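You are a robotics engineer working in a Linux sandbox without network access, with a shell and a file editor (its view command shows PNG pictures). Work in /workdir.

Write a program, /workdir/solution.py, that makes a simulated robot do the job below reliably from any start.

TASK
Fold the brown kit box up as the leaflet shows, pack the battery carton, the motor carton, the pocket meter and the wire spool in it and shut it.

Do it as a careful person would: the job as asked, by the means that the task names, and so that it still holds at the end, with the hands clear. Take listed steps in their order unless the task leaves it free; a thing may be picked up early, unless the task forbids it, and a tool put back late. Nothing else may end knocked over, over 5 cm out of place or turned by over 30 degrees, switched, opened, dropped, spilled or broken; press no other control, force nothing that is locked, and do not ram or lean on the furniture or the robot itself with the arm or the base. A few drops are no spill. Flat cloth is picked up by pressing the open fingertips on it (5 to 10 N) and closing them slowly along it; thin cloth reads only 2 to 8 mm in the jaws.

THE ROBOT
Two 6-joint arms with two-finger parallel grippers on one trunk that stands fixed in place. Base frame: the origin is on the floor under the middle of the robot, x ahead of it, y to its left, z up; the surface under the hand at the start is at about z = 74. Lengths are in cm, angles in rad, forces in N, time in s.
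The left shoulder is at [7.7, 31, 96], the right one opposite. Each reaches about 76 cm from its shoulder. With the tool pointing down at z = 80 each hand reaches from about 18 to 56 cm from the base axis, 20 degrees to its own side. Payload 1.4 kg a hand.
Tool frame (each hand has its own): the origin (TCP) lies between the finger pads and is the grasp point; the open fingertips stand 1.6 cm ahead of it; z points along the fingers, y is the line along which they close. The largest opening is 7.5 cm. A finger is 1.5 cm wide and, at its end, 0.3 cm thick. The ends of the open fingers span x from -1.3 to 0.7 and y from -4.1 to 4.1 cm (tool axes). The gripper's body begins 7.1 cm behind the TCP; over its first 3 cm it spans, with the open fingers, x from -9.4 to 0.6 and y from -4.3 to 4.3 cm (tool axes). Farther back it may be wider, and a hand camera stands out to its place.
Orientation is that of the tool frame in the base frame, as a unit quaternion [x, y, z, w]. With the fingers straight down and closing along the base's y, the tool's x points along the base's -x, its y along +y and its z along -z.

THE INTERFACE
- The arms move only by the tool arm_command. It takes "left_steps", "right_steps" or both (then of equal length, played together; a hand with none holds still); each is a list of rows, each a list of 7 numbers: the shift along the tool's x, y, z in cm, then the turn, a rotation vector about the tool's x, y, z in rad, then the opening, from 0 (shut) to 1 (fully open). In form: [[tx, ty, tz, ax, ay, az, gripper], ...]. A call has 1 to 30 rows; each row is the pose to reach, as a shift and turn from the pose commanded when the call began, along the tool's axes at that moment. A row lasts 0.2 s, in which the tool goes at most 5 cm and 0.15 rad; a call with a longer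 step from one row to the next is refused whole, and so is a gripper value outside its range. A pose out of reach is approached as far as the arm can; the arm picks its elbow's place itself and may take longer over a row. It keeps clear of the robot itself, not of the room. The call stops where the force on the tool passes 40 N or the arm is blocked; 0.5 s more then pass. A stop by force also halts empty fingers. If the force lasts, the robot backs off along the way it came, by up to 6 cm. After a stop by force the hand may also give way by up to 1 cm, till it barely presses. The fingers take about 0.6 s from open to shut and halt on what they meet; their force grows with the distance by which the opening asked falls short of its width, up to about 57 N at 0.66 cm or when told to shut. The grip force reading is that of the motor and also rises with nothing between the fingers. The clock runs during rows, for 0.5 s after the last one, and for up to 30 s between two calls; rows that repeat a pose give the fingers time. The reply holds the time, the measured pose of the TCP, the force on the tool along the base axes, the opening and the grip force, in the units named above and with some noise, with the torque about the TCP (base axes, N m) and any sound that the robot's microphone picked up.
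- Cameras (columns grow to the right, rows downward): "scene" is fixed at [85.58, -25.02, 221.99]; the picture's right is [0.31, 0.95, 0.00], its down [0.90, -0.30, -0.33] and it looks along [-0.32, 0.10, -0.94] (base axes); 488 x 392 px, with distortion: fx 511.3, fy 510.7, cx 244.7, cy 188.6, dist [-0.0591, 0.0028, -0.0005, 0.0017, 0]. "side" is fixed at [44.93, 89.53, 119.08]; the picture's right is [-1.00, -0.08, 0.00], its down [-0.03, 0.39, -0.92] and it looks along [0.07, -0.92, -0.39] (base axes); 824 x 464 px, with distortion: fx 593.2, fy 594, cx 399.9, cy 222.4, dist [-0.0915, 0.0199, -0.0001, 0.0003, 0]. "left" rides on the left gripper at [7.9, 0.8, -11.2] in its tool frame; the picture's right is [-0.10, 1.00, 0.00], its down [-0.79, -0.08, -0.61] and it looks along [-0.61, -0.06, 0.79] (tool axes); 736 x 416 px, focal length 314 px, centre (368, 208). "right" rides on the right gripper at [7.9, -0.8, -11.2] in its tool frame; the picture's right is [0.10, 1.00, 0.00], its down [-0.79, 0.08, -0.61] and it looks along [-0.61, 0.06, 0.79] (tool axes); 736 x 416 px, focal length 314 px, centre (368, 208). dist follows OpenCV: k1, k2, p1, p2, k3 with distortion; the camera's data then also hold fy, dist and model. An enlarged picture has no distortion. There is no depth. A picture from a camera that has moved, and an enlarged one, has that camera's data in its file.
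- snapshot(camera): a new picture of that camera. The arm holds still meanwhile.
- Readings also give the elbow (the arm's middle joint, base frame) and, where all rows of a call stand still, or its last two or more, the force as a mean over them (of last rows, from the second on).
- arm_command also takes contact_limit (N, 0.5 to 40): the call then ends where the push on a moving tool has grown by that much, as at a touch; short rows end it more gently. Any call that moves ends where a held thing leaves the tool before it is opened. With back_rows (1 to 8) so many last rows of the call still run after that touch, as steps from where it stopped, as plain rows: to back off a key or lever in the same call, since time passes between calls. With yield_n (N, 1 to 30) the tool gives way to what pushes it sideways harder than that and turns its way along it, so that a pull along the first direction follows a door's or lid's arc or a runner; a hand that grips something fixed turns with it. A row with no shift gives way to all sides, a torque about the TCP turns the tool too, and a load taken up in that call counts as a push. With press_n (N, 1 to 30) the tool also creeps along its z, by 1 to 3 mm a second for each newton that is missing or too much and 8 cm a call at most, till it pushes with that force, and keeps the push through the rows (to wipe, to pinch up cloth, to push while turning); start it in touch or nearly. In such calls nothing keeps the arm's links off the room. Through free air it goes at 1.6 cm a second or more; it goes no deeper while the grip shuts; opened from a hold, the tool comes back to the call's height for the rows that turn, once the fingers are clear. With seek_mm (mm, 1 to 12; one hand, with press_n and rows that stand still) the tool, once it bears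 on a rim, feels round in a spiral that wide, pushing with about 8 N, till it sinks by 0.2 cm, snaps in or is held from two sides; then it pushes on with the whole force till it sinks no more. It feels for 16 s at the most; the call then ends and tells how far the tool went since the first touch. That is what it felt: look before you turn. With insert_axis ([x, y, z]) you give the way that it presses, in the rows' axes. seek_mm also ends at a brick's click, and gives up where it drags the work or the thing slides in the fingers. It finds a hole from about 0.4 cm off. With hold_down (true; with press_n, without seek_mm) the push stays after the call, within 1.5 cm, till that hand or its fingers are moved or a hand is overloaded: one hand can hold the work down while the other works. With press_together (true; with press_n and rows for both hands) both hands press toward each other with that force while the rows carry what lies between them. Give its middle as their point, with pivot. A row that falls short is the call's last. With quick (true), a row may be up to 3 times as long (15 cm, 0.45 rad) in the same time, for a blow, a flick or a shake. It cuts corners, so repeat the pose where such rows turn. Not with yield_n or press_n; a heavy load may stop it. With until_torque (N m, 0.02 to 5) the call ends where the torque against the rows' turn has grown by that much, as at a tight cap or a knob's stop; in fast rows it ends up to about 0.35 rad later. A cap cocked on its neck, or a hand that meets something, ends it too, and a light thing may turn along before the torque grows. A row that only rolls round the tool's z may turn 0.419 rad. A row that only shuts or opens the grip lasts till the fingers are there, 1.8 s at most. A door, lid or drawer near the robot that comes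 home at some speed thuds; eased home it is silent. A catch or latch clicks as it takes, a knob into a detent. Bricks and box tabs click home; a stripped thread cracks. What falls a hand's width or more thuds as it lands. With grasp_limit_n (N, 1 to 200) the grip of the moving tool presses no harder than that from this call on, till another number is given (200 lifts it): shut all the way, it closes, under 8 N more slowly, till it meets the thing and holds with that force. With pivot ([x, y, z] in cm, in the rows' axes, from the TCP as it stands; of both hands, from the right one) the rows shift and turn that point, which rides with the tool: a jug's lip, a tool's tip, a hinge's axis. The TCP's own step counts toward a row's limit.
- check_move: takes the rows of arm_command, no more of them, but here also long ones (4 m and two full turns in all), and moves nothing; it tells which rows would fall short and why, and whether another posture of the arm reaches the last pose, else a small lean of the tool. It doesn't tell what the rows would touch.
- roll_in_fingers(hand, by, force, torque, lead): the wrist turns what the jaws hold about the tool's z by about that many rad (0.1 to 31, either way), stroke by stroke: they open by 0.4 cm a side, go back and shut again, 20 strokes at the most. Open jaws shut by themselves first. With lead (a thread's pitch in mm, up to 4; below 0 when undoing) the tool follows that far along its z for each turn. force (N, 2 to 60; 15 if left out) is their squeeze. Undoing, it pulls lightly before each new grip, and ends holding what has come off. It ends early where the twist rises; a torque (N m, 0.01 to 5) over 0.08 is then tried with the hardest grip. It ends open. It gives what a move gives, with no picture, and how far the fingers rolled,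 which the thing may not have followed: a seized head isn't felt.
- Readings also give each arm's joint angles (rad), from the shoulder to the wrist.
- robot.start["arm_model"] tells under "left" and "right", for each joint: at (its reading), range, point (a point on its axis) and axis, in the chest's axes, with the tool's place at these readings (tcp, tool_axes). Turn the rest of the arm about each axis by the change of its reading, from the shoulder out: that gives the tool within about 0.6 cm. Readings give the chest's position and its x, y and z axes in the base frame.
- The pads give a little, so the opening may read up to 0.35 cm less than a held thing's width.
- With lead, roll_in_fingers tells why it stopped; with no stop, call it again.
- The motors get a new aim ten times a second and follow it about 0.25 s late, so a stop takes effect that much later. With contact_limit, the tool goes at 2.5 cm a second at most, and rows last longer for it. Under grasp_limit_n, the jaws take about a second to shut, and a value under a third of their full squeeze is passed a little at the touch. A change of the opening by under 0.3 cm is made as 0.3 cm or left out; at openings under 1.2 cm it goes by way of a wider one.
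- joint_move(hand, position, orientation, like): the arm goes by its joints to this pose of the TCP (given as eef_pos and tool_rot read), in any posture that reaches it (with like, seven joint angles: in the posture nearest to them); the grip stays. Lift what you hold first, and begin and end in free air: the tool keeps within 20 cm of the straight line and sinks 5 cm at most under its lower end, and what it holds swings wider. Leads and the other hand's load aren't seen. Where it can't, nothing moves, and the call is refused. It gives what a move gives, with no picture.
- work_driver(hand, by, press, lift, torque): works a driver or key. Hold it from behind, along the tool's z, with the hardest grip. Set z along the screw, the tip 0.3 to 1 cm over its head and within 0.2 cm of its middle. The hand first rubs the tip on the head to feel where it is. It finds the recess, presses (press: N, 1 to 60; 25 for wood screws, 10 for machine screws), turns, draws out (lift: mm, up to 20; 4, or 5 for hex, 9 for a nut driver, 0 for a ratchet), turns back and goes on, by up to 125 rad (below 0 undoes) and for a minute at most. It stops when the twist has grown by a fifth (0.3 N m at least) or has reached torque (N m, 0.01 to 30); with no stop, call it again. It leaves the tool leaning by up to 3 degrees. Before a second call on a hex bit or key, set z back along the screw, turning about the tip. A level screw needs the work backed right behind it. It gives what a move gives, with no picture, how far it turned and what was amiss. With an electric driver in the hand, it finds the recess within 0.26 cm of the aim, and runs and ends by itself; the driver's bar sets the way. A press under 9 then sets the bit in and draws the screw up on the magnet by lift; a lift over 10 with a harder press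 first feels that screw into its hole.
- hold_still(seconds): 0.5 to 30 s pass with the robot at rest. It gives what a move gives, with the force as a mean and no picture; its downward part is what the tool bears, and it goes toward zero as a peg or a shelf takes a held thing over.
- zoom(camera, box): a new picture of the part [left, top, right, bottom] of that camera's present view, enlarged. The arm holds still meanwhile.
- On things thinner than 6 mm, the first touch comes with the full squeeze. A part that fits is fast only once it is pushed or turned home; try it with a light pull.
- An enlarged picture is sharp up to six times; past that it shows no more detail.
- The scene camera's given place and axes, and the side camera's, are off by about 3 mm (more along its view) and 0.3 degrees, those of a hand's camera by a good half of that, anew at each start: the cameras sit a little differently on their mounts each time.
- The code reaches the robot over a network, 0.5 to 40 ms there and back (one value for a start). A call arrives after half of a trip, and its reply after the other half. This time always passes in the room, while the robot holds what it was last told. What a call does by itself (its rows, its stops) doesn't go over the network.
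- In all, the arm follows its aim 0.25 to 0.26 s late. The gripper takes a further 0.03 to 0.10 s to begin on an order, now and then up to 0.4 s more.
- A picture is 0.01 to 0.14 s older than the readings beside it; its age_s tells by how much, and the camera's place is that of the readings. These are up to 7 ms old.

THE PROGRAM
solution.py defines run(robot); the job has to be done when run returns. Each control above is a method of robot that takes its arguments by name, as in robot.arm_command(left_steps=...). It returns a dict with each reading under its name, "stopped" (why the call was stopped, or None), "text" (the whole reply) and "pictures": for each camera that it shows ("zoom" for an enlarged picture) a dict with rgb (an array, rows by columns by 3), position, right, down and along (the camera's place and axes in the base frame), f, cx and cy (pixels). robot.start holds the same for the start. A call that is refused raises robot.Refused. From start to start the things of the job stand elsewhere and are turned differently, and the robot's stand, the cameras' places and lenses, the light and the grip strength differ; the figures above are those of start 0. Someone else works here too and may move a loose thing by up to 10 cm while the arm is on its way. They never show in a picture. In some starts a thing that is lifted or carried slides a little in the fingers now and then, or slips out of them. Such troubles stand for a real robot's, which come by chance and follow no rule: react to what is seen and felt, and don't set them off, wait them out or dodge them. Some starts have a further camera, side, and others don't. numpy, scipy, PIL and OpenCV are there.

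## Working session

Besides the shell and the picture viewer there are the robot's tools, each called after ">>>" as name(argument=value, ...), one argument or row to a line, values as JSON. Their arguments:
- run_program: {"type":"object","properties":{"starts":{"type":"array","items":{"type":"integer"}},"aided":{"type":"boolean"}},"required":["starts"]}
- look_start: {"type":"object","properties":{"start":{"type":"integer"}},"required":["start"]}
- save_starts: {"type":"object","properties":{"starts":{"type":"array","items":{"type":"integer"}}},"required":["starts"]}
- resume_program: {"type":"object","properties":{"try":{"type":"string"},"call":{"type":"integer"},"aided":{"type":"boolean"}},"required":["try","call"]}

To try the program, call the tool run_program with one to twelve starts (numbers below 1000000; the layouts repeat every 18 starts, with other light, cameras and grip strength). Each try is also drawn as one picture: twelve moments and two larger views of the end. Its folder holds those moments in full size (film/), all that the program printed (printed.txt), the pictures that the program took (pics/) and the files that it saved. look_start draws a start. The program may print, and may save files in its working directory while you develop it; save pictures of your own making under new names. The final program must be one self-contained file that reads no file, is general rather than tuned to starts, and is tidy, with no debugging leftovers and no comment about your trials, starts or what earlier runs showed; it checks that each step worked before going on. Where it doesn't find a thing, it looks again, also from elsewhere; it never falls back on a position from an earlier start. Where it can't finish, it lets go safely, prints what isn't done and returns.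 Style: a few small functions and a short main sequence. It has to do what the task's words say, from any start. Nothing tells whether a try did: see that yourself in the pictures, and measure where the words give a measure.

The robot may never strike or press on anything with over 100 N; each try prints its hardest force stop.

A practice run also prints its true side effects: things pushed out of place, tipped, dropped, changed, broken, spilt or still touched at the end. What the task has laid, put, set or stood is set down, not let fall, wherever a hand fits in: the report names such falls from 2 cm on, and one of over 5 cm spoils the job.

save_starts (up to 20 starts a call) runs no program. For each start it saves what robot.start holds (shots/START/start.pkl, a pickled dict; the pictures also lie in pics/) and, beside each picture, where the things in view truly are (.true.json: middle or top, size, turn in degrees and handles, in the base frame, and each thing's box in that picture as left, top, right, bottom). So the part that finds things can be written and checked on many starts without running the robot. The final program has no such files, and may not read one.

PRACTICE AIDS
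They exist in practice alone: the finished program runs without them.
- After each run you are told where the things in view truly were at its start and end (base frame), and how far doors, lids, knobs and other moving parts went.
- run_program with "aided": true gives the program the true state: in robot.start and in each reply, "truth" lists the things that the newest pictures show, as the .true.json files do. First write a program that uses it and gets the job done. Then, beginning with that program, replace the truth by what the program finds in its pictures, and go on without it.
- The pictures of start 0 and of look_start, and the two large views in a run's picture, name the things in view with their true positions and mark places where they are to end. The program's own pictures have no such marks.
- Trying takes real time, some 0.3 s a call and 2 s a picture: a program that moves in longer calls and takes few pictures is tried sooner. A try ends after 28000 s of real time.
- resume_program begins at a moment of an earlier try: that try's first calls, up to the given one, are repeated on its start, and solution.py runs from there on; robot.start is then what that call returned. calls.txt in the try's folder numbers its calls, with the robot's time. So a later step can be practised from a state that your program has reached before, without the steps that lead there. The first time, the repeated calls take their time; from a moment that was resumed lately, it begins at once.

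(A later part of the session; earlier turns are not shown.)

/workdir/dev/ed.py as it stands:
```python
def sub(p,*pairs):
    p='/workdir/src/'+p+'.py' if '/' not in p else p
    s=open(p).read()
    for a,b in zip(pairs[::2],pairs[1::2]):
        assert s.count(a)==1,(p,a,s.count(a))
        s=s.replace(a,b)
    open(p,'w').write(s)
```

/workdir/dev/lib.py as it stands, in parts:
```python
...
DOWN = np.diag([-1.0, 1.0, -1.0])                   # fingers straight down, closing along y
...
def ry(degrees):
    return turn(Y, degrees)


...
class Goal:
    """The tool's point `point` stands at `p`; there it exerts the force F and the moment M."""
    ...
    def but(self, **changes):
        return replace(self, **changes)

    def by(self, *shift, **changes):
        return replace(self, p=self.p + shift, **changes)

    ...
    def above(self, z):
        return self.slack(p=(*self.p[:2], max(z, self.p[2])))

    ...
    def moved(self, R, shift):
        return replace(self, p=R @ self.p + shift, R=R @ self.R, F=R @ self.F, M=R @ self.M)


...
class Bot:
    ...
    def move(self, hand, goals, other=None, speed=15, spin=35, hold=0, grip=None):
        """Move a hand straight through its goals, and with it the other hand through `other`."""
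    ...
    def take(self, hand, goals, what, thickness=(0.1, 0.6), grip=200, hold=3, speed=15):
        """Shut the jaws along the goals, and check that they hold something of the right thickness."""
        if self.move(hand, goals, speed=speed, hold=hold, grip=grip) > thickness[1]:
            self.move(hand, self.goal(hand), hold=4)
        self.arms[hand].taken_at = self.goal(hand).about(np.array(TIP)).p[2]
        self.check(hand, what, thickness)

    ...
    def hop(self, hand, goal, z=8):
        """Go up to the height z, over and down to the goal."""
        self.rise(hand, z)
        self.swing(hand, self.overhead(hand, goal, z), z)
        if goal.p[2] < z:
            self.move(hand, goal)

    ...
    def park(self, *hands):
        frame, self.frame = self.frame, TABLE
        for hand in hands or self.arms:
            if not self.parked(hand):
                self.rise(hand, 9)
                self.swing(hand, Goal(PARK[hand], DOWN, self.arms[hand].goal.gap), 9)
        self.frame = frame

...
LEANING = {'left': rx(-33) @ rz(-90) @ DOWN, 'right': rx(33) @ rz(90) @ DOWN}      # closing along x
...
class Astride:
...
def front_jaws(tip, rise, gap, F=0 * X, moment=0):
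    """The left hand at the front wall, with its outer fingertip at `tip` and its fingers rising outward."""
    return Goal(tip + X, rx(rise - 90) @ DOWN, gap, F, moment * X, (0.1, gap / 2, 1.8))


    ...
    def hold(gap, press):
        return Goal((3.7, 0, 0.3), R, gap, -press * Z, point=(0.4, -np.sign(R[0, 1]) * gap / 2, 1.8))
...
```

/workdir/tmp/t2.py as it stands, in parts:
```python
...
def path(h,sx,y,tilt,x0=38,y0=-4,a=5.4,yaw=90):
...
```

```bash
cd /workdir && for d in runs/10[457]_*; do n=$(basename $d); echo $n $(./S $n fold_front 1 22 200 | grep -E "get_under_fr:(1197|119[0-9])|roll_front" | sed -n '6,7p;10,11p' | sed -E 's/^[0-9#]+ [a-z_]+:[0-9]+ //; s/\|r g5.*//; s/\|r g0.*//; s/ F[-0-9,]+//; s/ (IW|WT|LFE|RFE|RS)=[-0-9]+//g' | tr '\n' ';'); done
```

```text
104_start54 WT=41 B-0.1,-0.7,0 y-1 t0 |l g4.70 0.9,8.5,4.0 e-0.1,-0.8,-0.3 ;LFE=91 B-0.1,-0.7,0 y-1 t0 |l g4.44 1.0,8.9,3.4 e0,-0.4,-0.9 ;
104_start58 LFE=94 B-0.4,-1.2,0 y-1 t0 |l g4.72 1.0,8.5,3.9 e0,-0.8,-0.4 ;LFE=98 LS=86 B-0.4,-1.2,0 y-1 t0 |l g4.48 1.2,8.8,3.5 e0.2,-0.6,-0.8 ;
104_start59
104_start61 LFE=92 B-0.1,-0.7,0 y1 t0 |l g4.71 1.1,8.7,4.0 e0.1,-0.7,-0.3 ;LFE=95 B-0.1,-0.7,0 y1 t0 |l g4.43 1.1,9.0,3.3 e0.1,-0.4,-1.0 ;
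104_start62 LFE=92 B-0.2,-0.8,0 |l g4.73 0.9,8.5,3.7 e-0.1,-0.8,-0.6 ;RFE=94 B-0.2,-0.8,0 |l g4.45 1.1,8.9,3.4 e0.1,-0.4,-0.9 ;
104_start66 LFE=94 B-0.4,-1.3,0 y-1 t0 |l g4.71 0.6,8.8,4.0 e-0.4,-0.5,-0.3 ;IW=14 B-0.4,-1.3,0 y-1 t0 |l g4.45 0.5,8.9,3.9 e-0.5,-0.4,-0.4 ;
105_start55 RS=80 B-0.2,-0.2,1.3 y0 t7 ; B-0.2,-0.3,1.3 y0 t7 |l g00 1.3,18.1,0.2 e0.3,0.5,-0.1;FW=57 B-0.2,-0.5,0 |l g3.51 1.0,14.4,5.3 e0,-0.5,0.6 ;FW=85 B-0.2,-0.5,0 |l g4.39 1.0,10.6,5.5 e0,-0.5,0.6 ;
105_start56 RS=80 B-0.3,-0.2,1.4 y-1 t7 ; B-0.3,-0.4,1.3 y-1 t7 |l g00 1.1,18.2,0.1 e0.1,0.6,-0.2;FW=59 B-0.2,-0.6,0 y-1 t0 |l g3.48 1.0,14.2,5.3 e0,-0.7,0.6 ;FW=86 B-0.2,-0.6,0 y-1 t0 |l g4.37 0.9,10.5,5.3 e-0.1,-0.6,0.4 ;
105_start57 RS=80 B-0.3,-0.1,1.5 y0 t7 ; B-0.4,-0.7,1.4 y-1 t7 |l g00 1.3,18.1,0.1 e0.3,0.5,-0.2;FW=56 B-0.2,-0.8,0 |l g3.46 1.1,14.3,5.4 e0.1,-0.6,0.7 ;FW=83 B-0.2,-0.8,0 |l g4.38 1.2,10.4,5.6 e0.2,-0.7,0.7 ;
105_start60 RS=81 B-0.4,-0.2,1.3 y0 t6 ; B-0.5,-0.6,1.3 y-1 t7 |l g00 1.3,18.1,-0.1 e0.3,0.5,-0.4;FW=58 B-0.4,-0.9,0 |l g3.50 1.1,14.2,5.3 e0.1,-0.7,0.6 ;FW=84 B-0.4,-0.9,0 |l g4.38 0.9,10.5,5.4 e-0.1,-0.6,0.5 ;
105_start63 RS=80 B0.1,-0.2,1.5 y0 t7 ; B0.1,-0.4,1.4 y-1 t7 |l g00 1.1,18.0,0 e0.1,0.4,-0.3;FW=59 B0.1,-0.5,0 y-1 t0 |l g3.50 0.7,14.4,5.1 e-0.3,-0.5,0.4 ;FW=87 B0.1,-0.5,0 y-1 t0 |l g4.39 0.7,10.6,5.2 e-0.3,-0.5,0.3 ;
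105_start64 RS=81 B0,-0.1,1.3 y0 t7 ; B0,-0.1,1.3 y0 t7 |l g00 1.0,18.1,0.1 e0,0.5,-0.2;FW=58 B0.2,-0.4,0 |l g3.48 0.9,14.4,5.4 e-0.1,-0.5,0.7 ;FW=86 B0.2,-0.4,0 |l g4.39 0.9,10.5,5.5 e-0.1,-0.6,0.6 ;
105_start77 RS=80 B-0.2,-0.1,1.5 y0 t7 ; B-0.3,-0.3,1.5 y0 t7 |l g00 1.1,18.1,0.1 e0.1,0.5,-0.2;FW=59 B-0.1,-0.5,0 |l g3.52 1.0,14.4,5.3 e0,-0.6,0.6 ;FW=86 B-0.1,-0.5,0 |l g4.42 1.0,10.5,5.5 e0,-0.5,0.6 ;
107_start101 RS=80 B-0.2,-0.2,1.4 y0 t7 ; B-0.2,-0.3,1.3 y0 t7 |l g00 1.2,18.2,0.1 e0.2,0.6,-0.2;FW=58 B-0.1,-0.7,0 |l g3.49 0.9,14.4,5.2 e-0.1,-0.5,0.5 ;FW=86 B-0.1,-0.7,0 |l g4.39 0.9,10.7,5.2 e-0.1,-0.4,0.3 ;
107_start103 RS=80 B0,0,1.4 y-1 t7 ; B-0.1,-0.3,1.4 y-1 t7 |l g00 1.3,18.3,0.1 e0.3,0.7,-0.2;FW=56 B-0.1,-0.9,0 y-1 t0 |l g3.48 1.0,14.4,5.3 e0,-0.5,0.6 ;FW=84 B-0.1,-0.9,0 y-1 t0 |l g4.35 0.9,10.6,5.5 e-0.1,-0.5,0.6 ;
107_start104 RS=80 B-0.4,-0.1,1.4 y0 t7 ; B-0.4,-0.3,1.3 y-1 t7 |l g00 1.1,18.4,0.3 e0.1,0.8,0;FW=55 B-0.3,-1.1,0 |l g3.47 0.9,14.4,5.4 e-0.1,-0.5,0.7 ;FW=84 B-0.3,-1.1,0 |l g4.35 0.9,10.4,5.5 e-0.1,-0.7,0.6 ;
107_start105 RS=80 B0.1,-0.3,1.4 y0 t7 ; B0,-0.3,1.4 y0 t7 |l g00 1.1,18.0,0 e0.1,0.4,-0.3;FW=58 B0.1,-0.5,0 |l g3.54 1.0,14.4,5.3 e0,-0.6,0.6 ;FW=86 B0.1,-0.5,0 |l g4.44 1.0,10.5,5.4 e0,-0.6,0.5 ;
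107_start106 RS=80 B-0.3,-0.3,1.4 y0 t7 ; B-0.3,-0.6,1.4 y-1 t7 |l g00 1.2,18.1,0 e0.2,0.5,-0.3;FW=57 B-0.2,-0.7,0 |l g3.51 0.9,14.5,5.1 e-0.1,-0.5,0.4 ;FW=84 B-0.2,-0.7,0 |l g4.39 0.9,10.6,5.4 e-0.1,-0.5,0.5 ;
107_start107 RS=81 B-0.3,-0.1,1.4 y0 t7 ; B-0.3,-0.2,1.4 y-1 t7 |l g00 1.2,18.2,0.1 e0.2,0.6,-0.2;FW=58 B-0.2,-0.6,0 |l g3.46 1.1,14.4,5.3 e0.1,-0.6,0.6 ;FW=85 B-0.2,-0.6,0 |l g4.36 1.0,10.6,5.3 e0,-0.5,0.4 ;
107_start111 RS=80 B-0.2,-0.2,1.5 y0 t7 ; B-0.4,-0.9,1.5 y-1 t7 |l g00 1.2,18.1,0 e0.2,0.5,-0.3;FW=36 B-0.1,-1.1,0 y-1 t0 |l g3.50 0.9,14.4,5.2 e-0.1,-0.5,0.5 ;FW=56 B-0.1,-1.1,0 y-1 t0 |l g4.41 0.8,11.1,4.8 e-0.2,0,-0.1 ;
```

```bash
cd /workdir && ./S 107_start111 fold_front 35 32 160 | sed -E 's/\|r g5.*//'
```

```text
#390 get_under_fr:1192  |l g00 1.1,22.8,8.0 e0.1,0.2,0 F2,0,-2
#391 get_under_fr:1192  |l g00 1.0,22.6,1.1 e0,0,0 F-3,0,2
#392 get_under_fr:1193  |r g3.11 -8.6,1.8,7.1 e0.1,-0.2,0.1 F1,1,1
#393 get_under_fr:1193  |r g3.11 -8.7,1.9,2.4 e0,-0.1,0.1 F0,-1,3
#394 get_under_fr:1194  B0.2,-0.1,0.1 |r g0.24 -8.7,2.0,2.4 e0,0,0.1 F-1,-1,0
#395 get_under_fr:1195 RS=80 B-0.2,-0.2,1.4 y0 t7 |r g0.24 -9.0,1.8,4.8 e-0.2,-0.2,-0.3 F0,-1,-0
#396 get_under_fr:1197  B-0.2,-0.2,1.4 y0 t7 |l g00 0.9,17.8,0.1 e-0.1,0.2,-0.2 F-1,0,1
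#397 get_under_fr:1199 RS=85 B0.1,-0.1,0.4 y0 t2 |r g0.24 -8.7,1.9,3.1 e0.1,-0.1,0.1 F0,0,0
#398 get_under_fr:1200  B0.2,-0.1,0.1 |r g3.04 -8.8,2.0,3.1 e0,0,0.1 F1,0,1
#399 hold_far_sid:1209  B0.2,-0.1,0.1 |r g3.04 -8.8,2.0,7.8 e0,-0.1,-0.2 F1,0,-2
#400 hold_far_sid:1209  B0.2,-0.1,0.1 |r g7.24 3.6,0,8.1 e-0.1,0,0.1 F-10,-1,1
#401 hold_far_sid:1209  B0.2,-0.1,0.1 |r g7.24 3.8,0.1,1.6 e0.1,0.1,0.3 F-1,-1,3
#402 hold_far_sid:1210  |r g7.24 3.5,-0.3,0.2 e-0.2,-0.3,-0.1 F-5,-1,12
#403 hold_far_sid:1211 LFE=86 LS=90 B0.3,0,0 
#404 roll_front_o:1237  B0.3,0,0 |l g0.80 1.2,15.7,5.7 e0.2,-1.1,1.7 F1,0,-2 
#405 roll_front_o:1237 FW=61 B0.3,0,0 |l g3.50 0.9,13.9,5.7 e-0.1,-1.0,1.0 F0,1,-1 
#406 roll_front_o:1237 FW=80 LFE=89 RFE=88 WT=20 B0.3,0,0 |l g4.38 0.8,10.3,5.7 e-0.2,-0.7,0.8 F-3,3,3 
#407 roll_front_o:1237 FW=91 LFE=91 RFE=91 WT=18 B0.3,0,0 |l g4.65 0.8,8.6,5.0 e-0.2,-0.8,0.7 F1,3,4 
#408 roll_front_o:1237  B0.3,0,0 |l g4.65 0.7,8.7,4.9 e-0.3,-0.6,0.6 F-5,5,9 
#409 roll_front_o:1237 FW=88 B0.3,0,0 |l g4.30 0.6,9.0,4.8 e-0.4,-0.3,0.5 F-3,3,10 
#410 roll_front_o:1237 FW=60 LFE=88 RFE=86 B0.3,0,0 |l g4.38 -0.3,11.4,1.7 e-1.3,2.1,-2.6 F-3,2,0 
#411 roll_front_o:1237 FW=68 B0.3,0,0 |l g4.06 -0.3,11.1,1.9 e-1.3,1.7,-1.7 F-3,3,2 
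#412 roll_front_o:1237  B0.3,0,0 |l g3.43 -0.1,11.0,1.9 e-1.1,1.6,-0.8 F2,-2,4 
#413 roll_front_o:1237 FW=60 WT=24 B0.3,-0.1,0 |l g3.43 -0.1,11.7,1.5 e-1.1,2.3,-0.5 F-7,8,10 
#414 roll_front_o:1237 FW=42 IW=15 WT=37 B0.3,-0.1,0 |l g3.81 -0.2,13.0,0.3 e-1.2,3.6,0 F-1,5,18 
#415 roll_front_o:1237 FW=57 IW=7 WT=25 B0.3,-0.1,0 |l g3.36 -0.1,11.6,1.4 e-1.1,2.2,1.0 F-5,7,6 
#416 roll_front_o:1238 FW=63 IW=4 WT=19 B0.3,-0.1,0 |l g3.33 0,10.5,1.6 e-1.0,1.1,1.2 F2,1,6
#417 roll_front_o:1238  B0.3,-0.1,0 |l g3.33 -0.1,10.5,1.6 e-1.1,1.1,1.2 F1,1,5
== ! fold_front: the doubled front wall is not in the jaws [1266, 1238, 283, 287]
#431 slide_box:998 FW=50 |r g7.49 -3.0,-4.2,6.6 e0,-0.2,0.1 F-5,-2,-0
#432 slide_box:998  |r g7.49 -3.0,-4.1,1.4 e0,-0.1,0.1 F0,0,2
#433 slide_box:999 FW=47 WT=17 B-0.8,3.6,0 y1 t0 |r g7.49 -3.7,0.5,0.2 e0.3,0,-0.1 F0,-3,7
```

```bash
cd /workdir && python3 - <<'E'
import sys;sys.path.insert(0,'dev')
from ed import sub
sub('e_fold','''    """Lift the blank by its near wall and slide the left hand's fingers under its front end."""
    wall = Goal((-8.75, 2, 2.3), ry(-3) @ LEANING['right'], 3, point=(0.2, 0, 1.8))
    under = front_jaws(np.array([0, 17.6, 0.3]), 32, 0)
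''','''    """Tip the blank up by its near wall and slide the left hand's fingers under its front end."""
    def tipped(angle):
        return wall.by(-12.2, 0, 0, gap=0).moved(ry(angle), 12.2 * X)
    wall = Goal((-8.75, 2, 2.3), ry(-3) @ LEANING['right'], 3, point=(0.2, 0, 1.8))
    under = front_jaws(np.array([0, 17.6, 0.3]), 32, 0)
''',"bot.move('right', wall.by(0, 0, 2.8, gap=0), speed=5, hold=1)","bot.move('right', tipped(11), speed=5, hold=1)",
"""    bot.move('right', wall.by(0, 0, 0.7, gap=0), speed=4)
    bot.move('right', wall.by(0, 0, 0.7), hold=1)
""","""    bot.move('right', tipped(2), speed=4)
    bot.move('right', tipped(2).but(gap=3), hold=1)
""","inner / 2, inner, 3, 0.2)","inner / 2, inner, 2.8, 0.2)")
E
./B final; python3 dev/dry2.py fold_front fold_front; ONCE=1 ./B raise_lid 107 fold_front
```

```text
35.0 roll_front_over arm1.0:1239 
39.0 roll_front_over arm1.0:1239 
107_start106 323
107_start111 336
107_start103 323
107_start105 331
107_start104 313
107_start107 342
107_start101 339
```

>>> resume_program(
  try="107_start111",
  call=336,
  aided=true,
)

```text
start 111: the program ran to its end; ended at 769 s after 45 calls; force stops 0; side effects: kit box is still touched; picture: runs/108_start111/film.png
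truly, at the start (base frame, cm): brown kit box middle [48.1, -15.3, 74.1], turned -175.0 degrees; battery carton middle [38.4, 19.2, 74.8], turned 78.0 degrees; brown kit box inside top [48.1, -15.5, 74.3], turned -175.0 degrees; motor carton middle [42.7, 9.0, 75.1], turned -166.0 degrees; pocket meter middle [55.1, 16.2, 75.0], turned 149.0 degrees; wire spool middle [55.1, 24.9, 75.0], turned -73.0 degrees; brown kit box right front ear middle [36.0, -4.6, 74.1], turned to -0.0 degrees (shut 90.0, open 0.0); brown kit box right side middle [37.0, -16.3, 74.1], turned to 0.0 degrees (shut 90.0, open 0.0); brown kit box front wall middle [47.0, -3.8, 74.1], turned to -0.0 degrees (shut 90.0, open 0.0); brown kit box wall top middle [46.8, -1.0, 74.1], turned to -0.0 degrees (shut 90.0, open 0.0); brown kit box inner wall middle [46.5, 1.6, 74.1], turned to 0.0 degrees (shut 90.0, open 0.0); brown kit box right back ear middle [38.1, -27.8, 74.1], turned to 0.0 degrees (shut 90.0, open 0.0); brown kit box back wall middle [49.1, -26.8, 74.1], turned to -0.0 degrees (shut 90.0, open 0.0); brown kit box left front ear middle [58.0, -2.6, 74.1], turned to -0.0 degrees (shut 90.0, open 0.0); brown kit box left side middle [59.1, -14.3, 74.1], turned to 0.0 degrees (shut 90.0, open 0.0); brown kit box right lid wing middle [40.1, -39.1, 74.1], turned to 0.0 degrees (shut 90.0, open 0.0)
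truly, at the end (base frame, cm): brown kit box middle [40.4, -9.1, 74.1], turned -179.0 degrees; battery carton middle [47.6, 29.1, 74.8], turned 179.0 degrees; brown kit box inside top [40.4, -9.3, 74.3], turned -179.0 degrees; motor carton middle [40.8, 29.3, 75.1], turned 179.0 degrees; pocket meter middle [33.5, 29.4, 75.0], turned -179.0 degrees; wire spool middle [54.3, 29.1, 75.0], turned 23.0 degrees; brown kit box left side middle [49.0, -9.0, 76.6], turned to 89.5 degrees (shut 90.0, open 0.0); brown kit box wall top middle [40.2, -0.3, 79.0], turned to 89.0 degrees (shut 90.0, open 0.0); brown kit box inner wall middle [40.3, -0.7, 76.6], turned to 90.2 degrees (shut 90.0, open 0.0); brown kit box front wall middle [40.2, 0.1, 76.6], turned to 89.4 degrees (shut 90.0, open 0.0); brown kit box left back ear middle [46.4, -17.8, 76.6], turned to 92.2 degrees (shut 90.0, open 0.0); brown kit box left front ear middle [46.0, -0.2, 76.6], turned to 89.6 degrees (shut 90.0, open 0.0); brown kit box right front ear middle [34.5, -0.4, 76.5], turned to 89.6 degrees (shut 90.0, open 0.0); brown kit box back wall middle [40.5, -20.7, 74.1], turned to 0.0 degrees (shut 90.0, open 0.0); brown kit box right side middle [31.7, -9.2, 76.6], turned to 90.1 degrees (shut 90.0, open 0.0); brown kit box right back ear middle [34.5, -18.0, 76.5], turned to 89.9 degrees (shut 90.0, open 0.0)
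truly, parts that move: brown kit box right front ear turns from 90 (shut) to 0 (open) degrees: -0 at the start, -76.4 to 150.8 on the way, 89.6 at the end; brown kit box right side turns from 90 (shut) to 0 (open) degrees: 0 at the start, 0 to 160.3 on the way, 90.1 at the end; brown kit box front wall turns from 90 (shut) to 0 (open) degrees: -0 at the start, -0 to 90.5 on the way, 89.4 at the end; brown kit box wall top turns from 90 (shut) to 0 (open) degrees: -0 at the start, -0.1 to 97.4 on the way, 89 at the end; brown kit box inner wall turns from 90 (shut) to 0 (open) degrees: 0 at the start, 0 to 110.1 on the way, 90.2 at the end; brown kit box right back ear turns from 90 (shut) to 0 (open) degrees: 0 at the start, -76.3 to 158.1 on the way, 89.9 at the end; brown kit box back wall turns from 90 (shut) to 0 (open) degrees: -0 at the start, -1.3 to 1 on the way, 0 at the end; brown kit box left front ear turns from 90 (shut) to 0 (open) degrees: -0 at the start, -0 to 145.7 on the way, 89.6 at the end
```

```bash
cd /workdir && ./S 108_start111 fold_front 6 34 150 | sed -E 's/\|r g5.*//'
```

```text
#346 get_under_fr:1196  B0.3,0,0.1 |r g0.24 -8.7,2.1,2.4 e0.1,0.1,0.1 F-1,-1,1
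#347 get_under_fr:1197  B0.2,0,2.3 y0 t11 |r g0.24 -8.1,1.9,6.2 e-0.1,-0.1,0 F-2,1,0
#348 get_under_fr:1199  B0.1,-0.2,2.2 y0 t11 |l g00 1.0,17.9,0 e0,0.3,-0.3 F0,1,1
#349 get_under_fr:1201 FW=4 B0.2,-0.2,0.5 y-1 t1 |r g0.24 -8.6,1.9,3.0 e0,-0.1,0 F3,0,0
#350 get_under_fr:1202  B0.2,-0.3,0.3 y-1 t1 |r g3.04 -8.7,1.9,3.0 e-0.1,-0.1,-0.1 F2,1,-0
#351 hold_far_sid:1211  B0.2,-0.3,0.3 y-1 t1 |r g3.04 -8.7,2.0,7.9 e-0.1,-0.1,-0.1 F1,0,-2
#352 hold_far_sid:1211  B0.2,-0.3,0.3 y-1 t1 |r g7.24 3.5,0,8.2 e-0.2,0,0.2 F-1,0,1
#353 hold_far_sid:1211  B0.2,-0.4,0.3 y-1 t1 |r g7.24 3.8,0.1,1.6 e0.1,0.1,0.3 F1,0,3
#354 hold_far_sid:1212 IW=2 WT=2 B0.2,-0.4,0 y-1 t0 |r g7.24 3.5,-0.2,0.2 e-0.2,-0.2,-0.1 F-6,0,11
#355 hold_far_sid:1213 LS=92 B0.3,-0.4,0 
#356 roll_front_o:1239 FW=33 IW=8 LFE=88 WT=9 B0.3,-0.4,0 |l g0.94 0.9,16.0,4.5 e-0.1,-0.6,0.6 F1,1,-3 
#357 roll_front_o:1239 FW=60 B0.3,-0.4,0 |l g3.53 0.9,14.2,5.1 e-0.1,-0.7,0.6 F6,1,-4 
#358 roll_front_o:1239 FW=86 RFE=89 B0.3,-0.4,0 |l g4.41 0.8,10.5,5.3 e-0.2,-0.6,0.6 F-3,3,3 
#359 roll_front_o:1239 FW=90 IW=13 LFE=90 WT=15 B0.3,-0.4,0 |l g4.72 0.7,8.7,4.3 e-0.3,-0.7,0 F2,3,0 
#360 roll_front_o:1239 WT=36 B0.3,-0.4,0 |l g4.72 0.5,8.5,4.0 e-0.5,-0.8,-0.3 F-1,1,3 
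#361 roll_front_o:1239 WT=63 B0.3,-0.4,0 |l g4.48 0.5,8.8,3.6 e-0.5,-0.5,-0.7 F-3,2,5 
#362 roll_front_o:1239 FW=84 IW=15 WT=82 B0.3,-0.4,0 |l g4.17 0.3,9.4,3.8 e-0.7,0,-0.5 F-6,4,8 
#363 roll_front_o:1239 IW=27 RS=90 WT=91 B0.3,-0.4,0 |l g3.88 0.5,9.2,3.1 e-0.5,-0.1,-0.5 F-2,1,5 
#364 roll_front_o:1239 FW=88 IW=33 WT=97 B0.3,-0.4,0 |l g3.36 0.5,9.1,2.5 e-0.5,-0.2,-0.1 F3,-3,5 
#365 roll_front_o:1239 IW=51 B0.3,-0.4,0 |l g3.33 0.4,8.9,0.2 e-0.6,-0.5,-1.8 F5,-4,4 
#366 roll_front_o:1239 IW=47 B0.3,-0.4,0 |l g4.03 0.3,9.0,-0.7 e-0.7,-0.4,-1.0 F2,0,14 
#367 !!  row 4 (left hand): the held thing left the tool
#370 roll_front_o:1239 IW=75 WT=88 B0.2,-0.4,0 |l g2.31 0.3,8.8,-0.1 e-0.7,-0.6,-0.5 F3,-2,0 
#370 roll_front_o:1239  B0.2,-0.4,0 |l g2.31 0.3,8.8,-0.1 e-0.7,-0.6,-0.5 F3,-2,0 
#371 roll_front_o:1240 FW=90 IW=110 LS=90 WT=70 B0.2,-0.4,0 |l g0.84 0.4,8.8,0 e-0.6,-0.6,-0.5 F3,-3,-2
#372 lock_front:1246  B0.2,-0.4,0 |l g0.91 0.3,8.7,-0.1 e-0.1,-0.1,-0.1 F6,-2,-1
#373 lock_front:1248 IW=103 WT=77 B0.2,-0.4,0 |l g0.91 0.1,8.8,0.6 e-0.3,0.1,0.6 F-6,6,-0
#374 !! ['heard: click, click'] None
#374 lock_front:1249 IW=98 WT=82 B0.2,-0.4,0 |l g0.94 -0.2,8.8,-0.8 e-0.5,0,-0.8 F0,0,20
#375 lock_front:1252  B0.2,-0.4,0 |l g0.94 0,8.7,-0.1 e-0.4,-0.1,-0.1 F-4,6,-2
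#376 lock_front:1255  B0.2,-0.4,0 |l g00 -0.1,7.9,6.4 e-0.1,-0.1,-0.3 F2,-1,0
#377 lock_front:1256  B0.2,-0.4,0 |l g00 -0.1,8.0,6.5 e-0.1,0.1,-0.2 F0,-1,-1
#378 lock_front:1256  B0.2,-0.4,0 |l g00 0.1,8.0,6.8 e0.1,0,0.1 F5,-5,-1
#379 lock_front:1257  B0.2,-0.4,0 |l g00 -0.1,8.1,5.2 e-0.1,0.1,0.1 F3,-3,0
```

```bash
cd /workdir && python3 - <<'E'
import sys;sys.path.insert(0,'dev')
from ed import sub
sub('e_fold','''    bot.move(holder, [hold.by(0, 0, 0.3), hold.by(sx * 0.5, 0, 6)])
''','''    bot.move(holder, [hold.by(0, 0, 0.3), hold.by(sx * 0.5, 0, 6)])
    bot.park(holder)
    folded = Goal((sx * 5.5, sy * 8.8, 3), DOWN, 4.5)
    bot.hop(hand, folded, 7)
    bot.take(hand, folded.but(gap=0), 'the folded ear')
    bot.move(hand, [folded, folded.above(7)])
''','''"""One hand holds the side wall while the other sweeps its ear round, well past square."""''',
'''"""One hand holds the side wall while the other sweeps its ear round, well past square, and then feels for it."""''')
E
./B final; python3 dev/dry2.py fold_ears fold_ears; ./B; rm -rf dev/src_108; cp -r src dev/src_108
```

```text
35.0 fold_ear plate0.4:1153
39.0 fold_ear lim0.13 l J4:1163 
```

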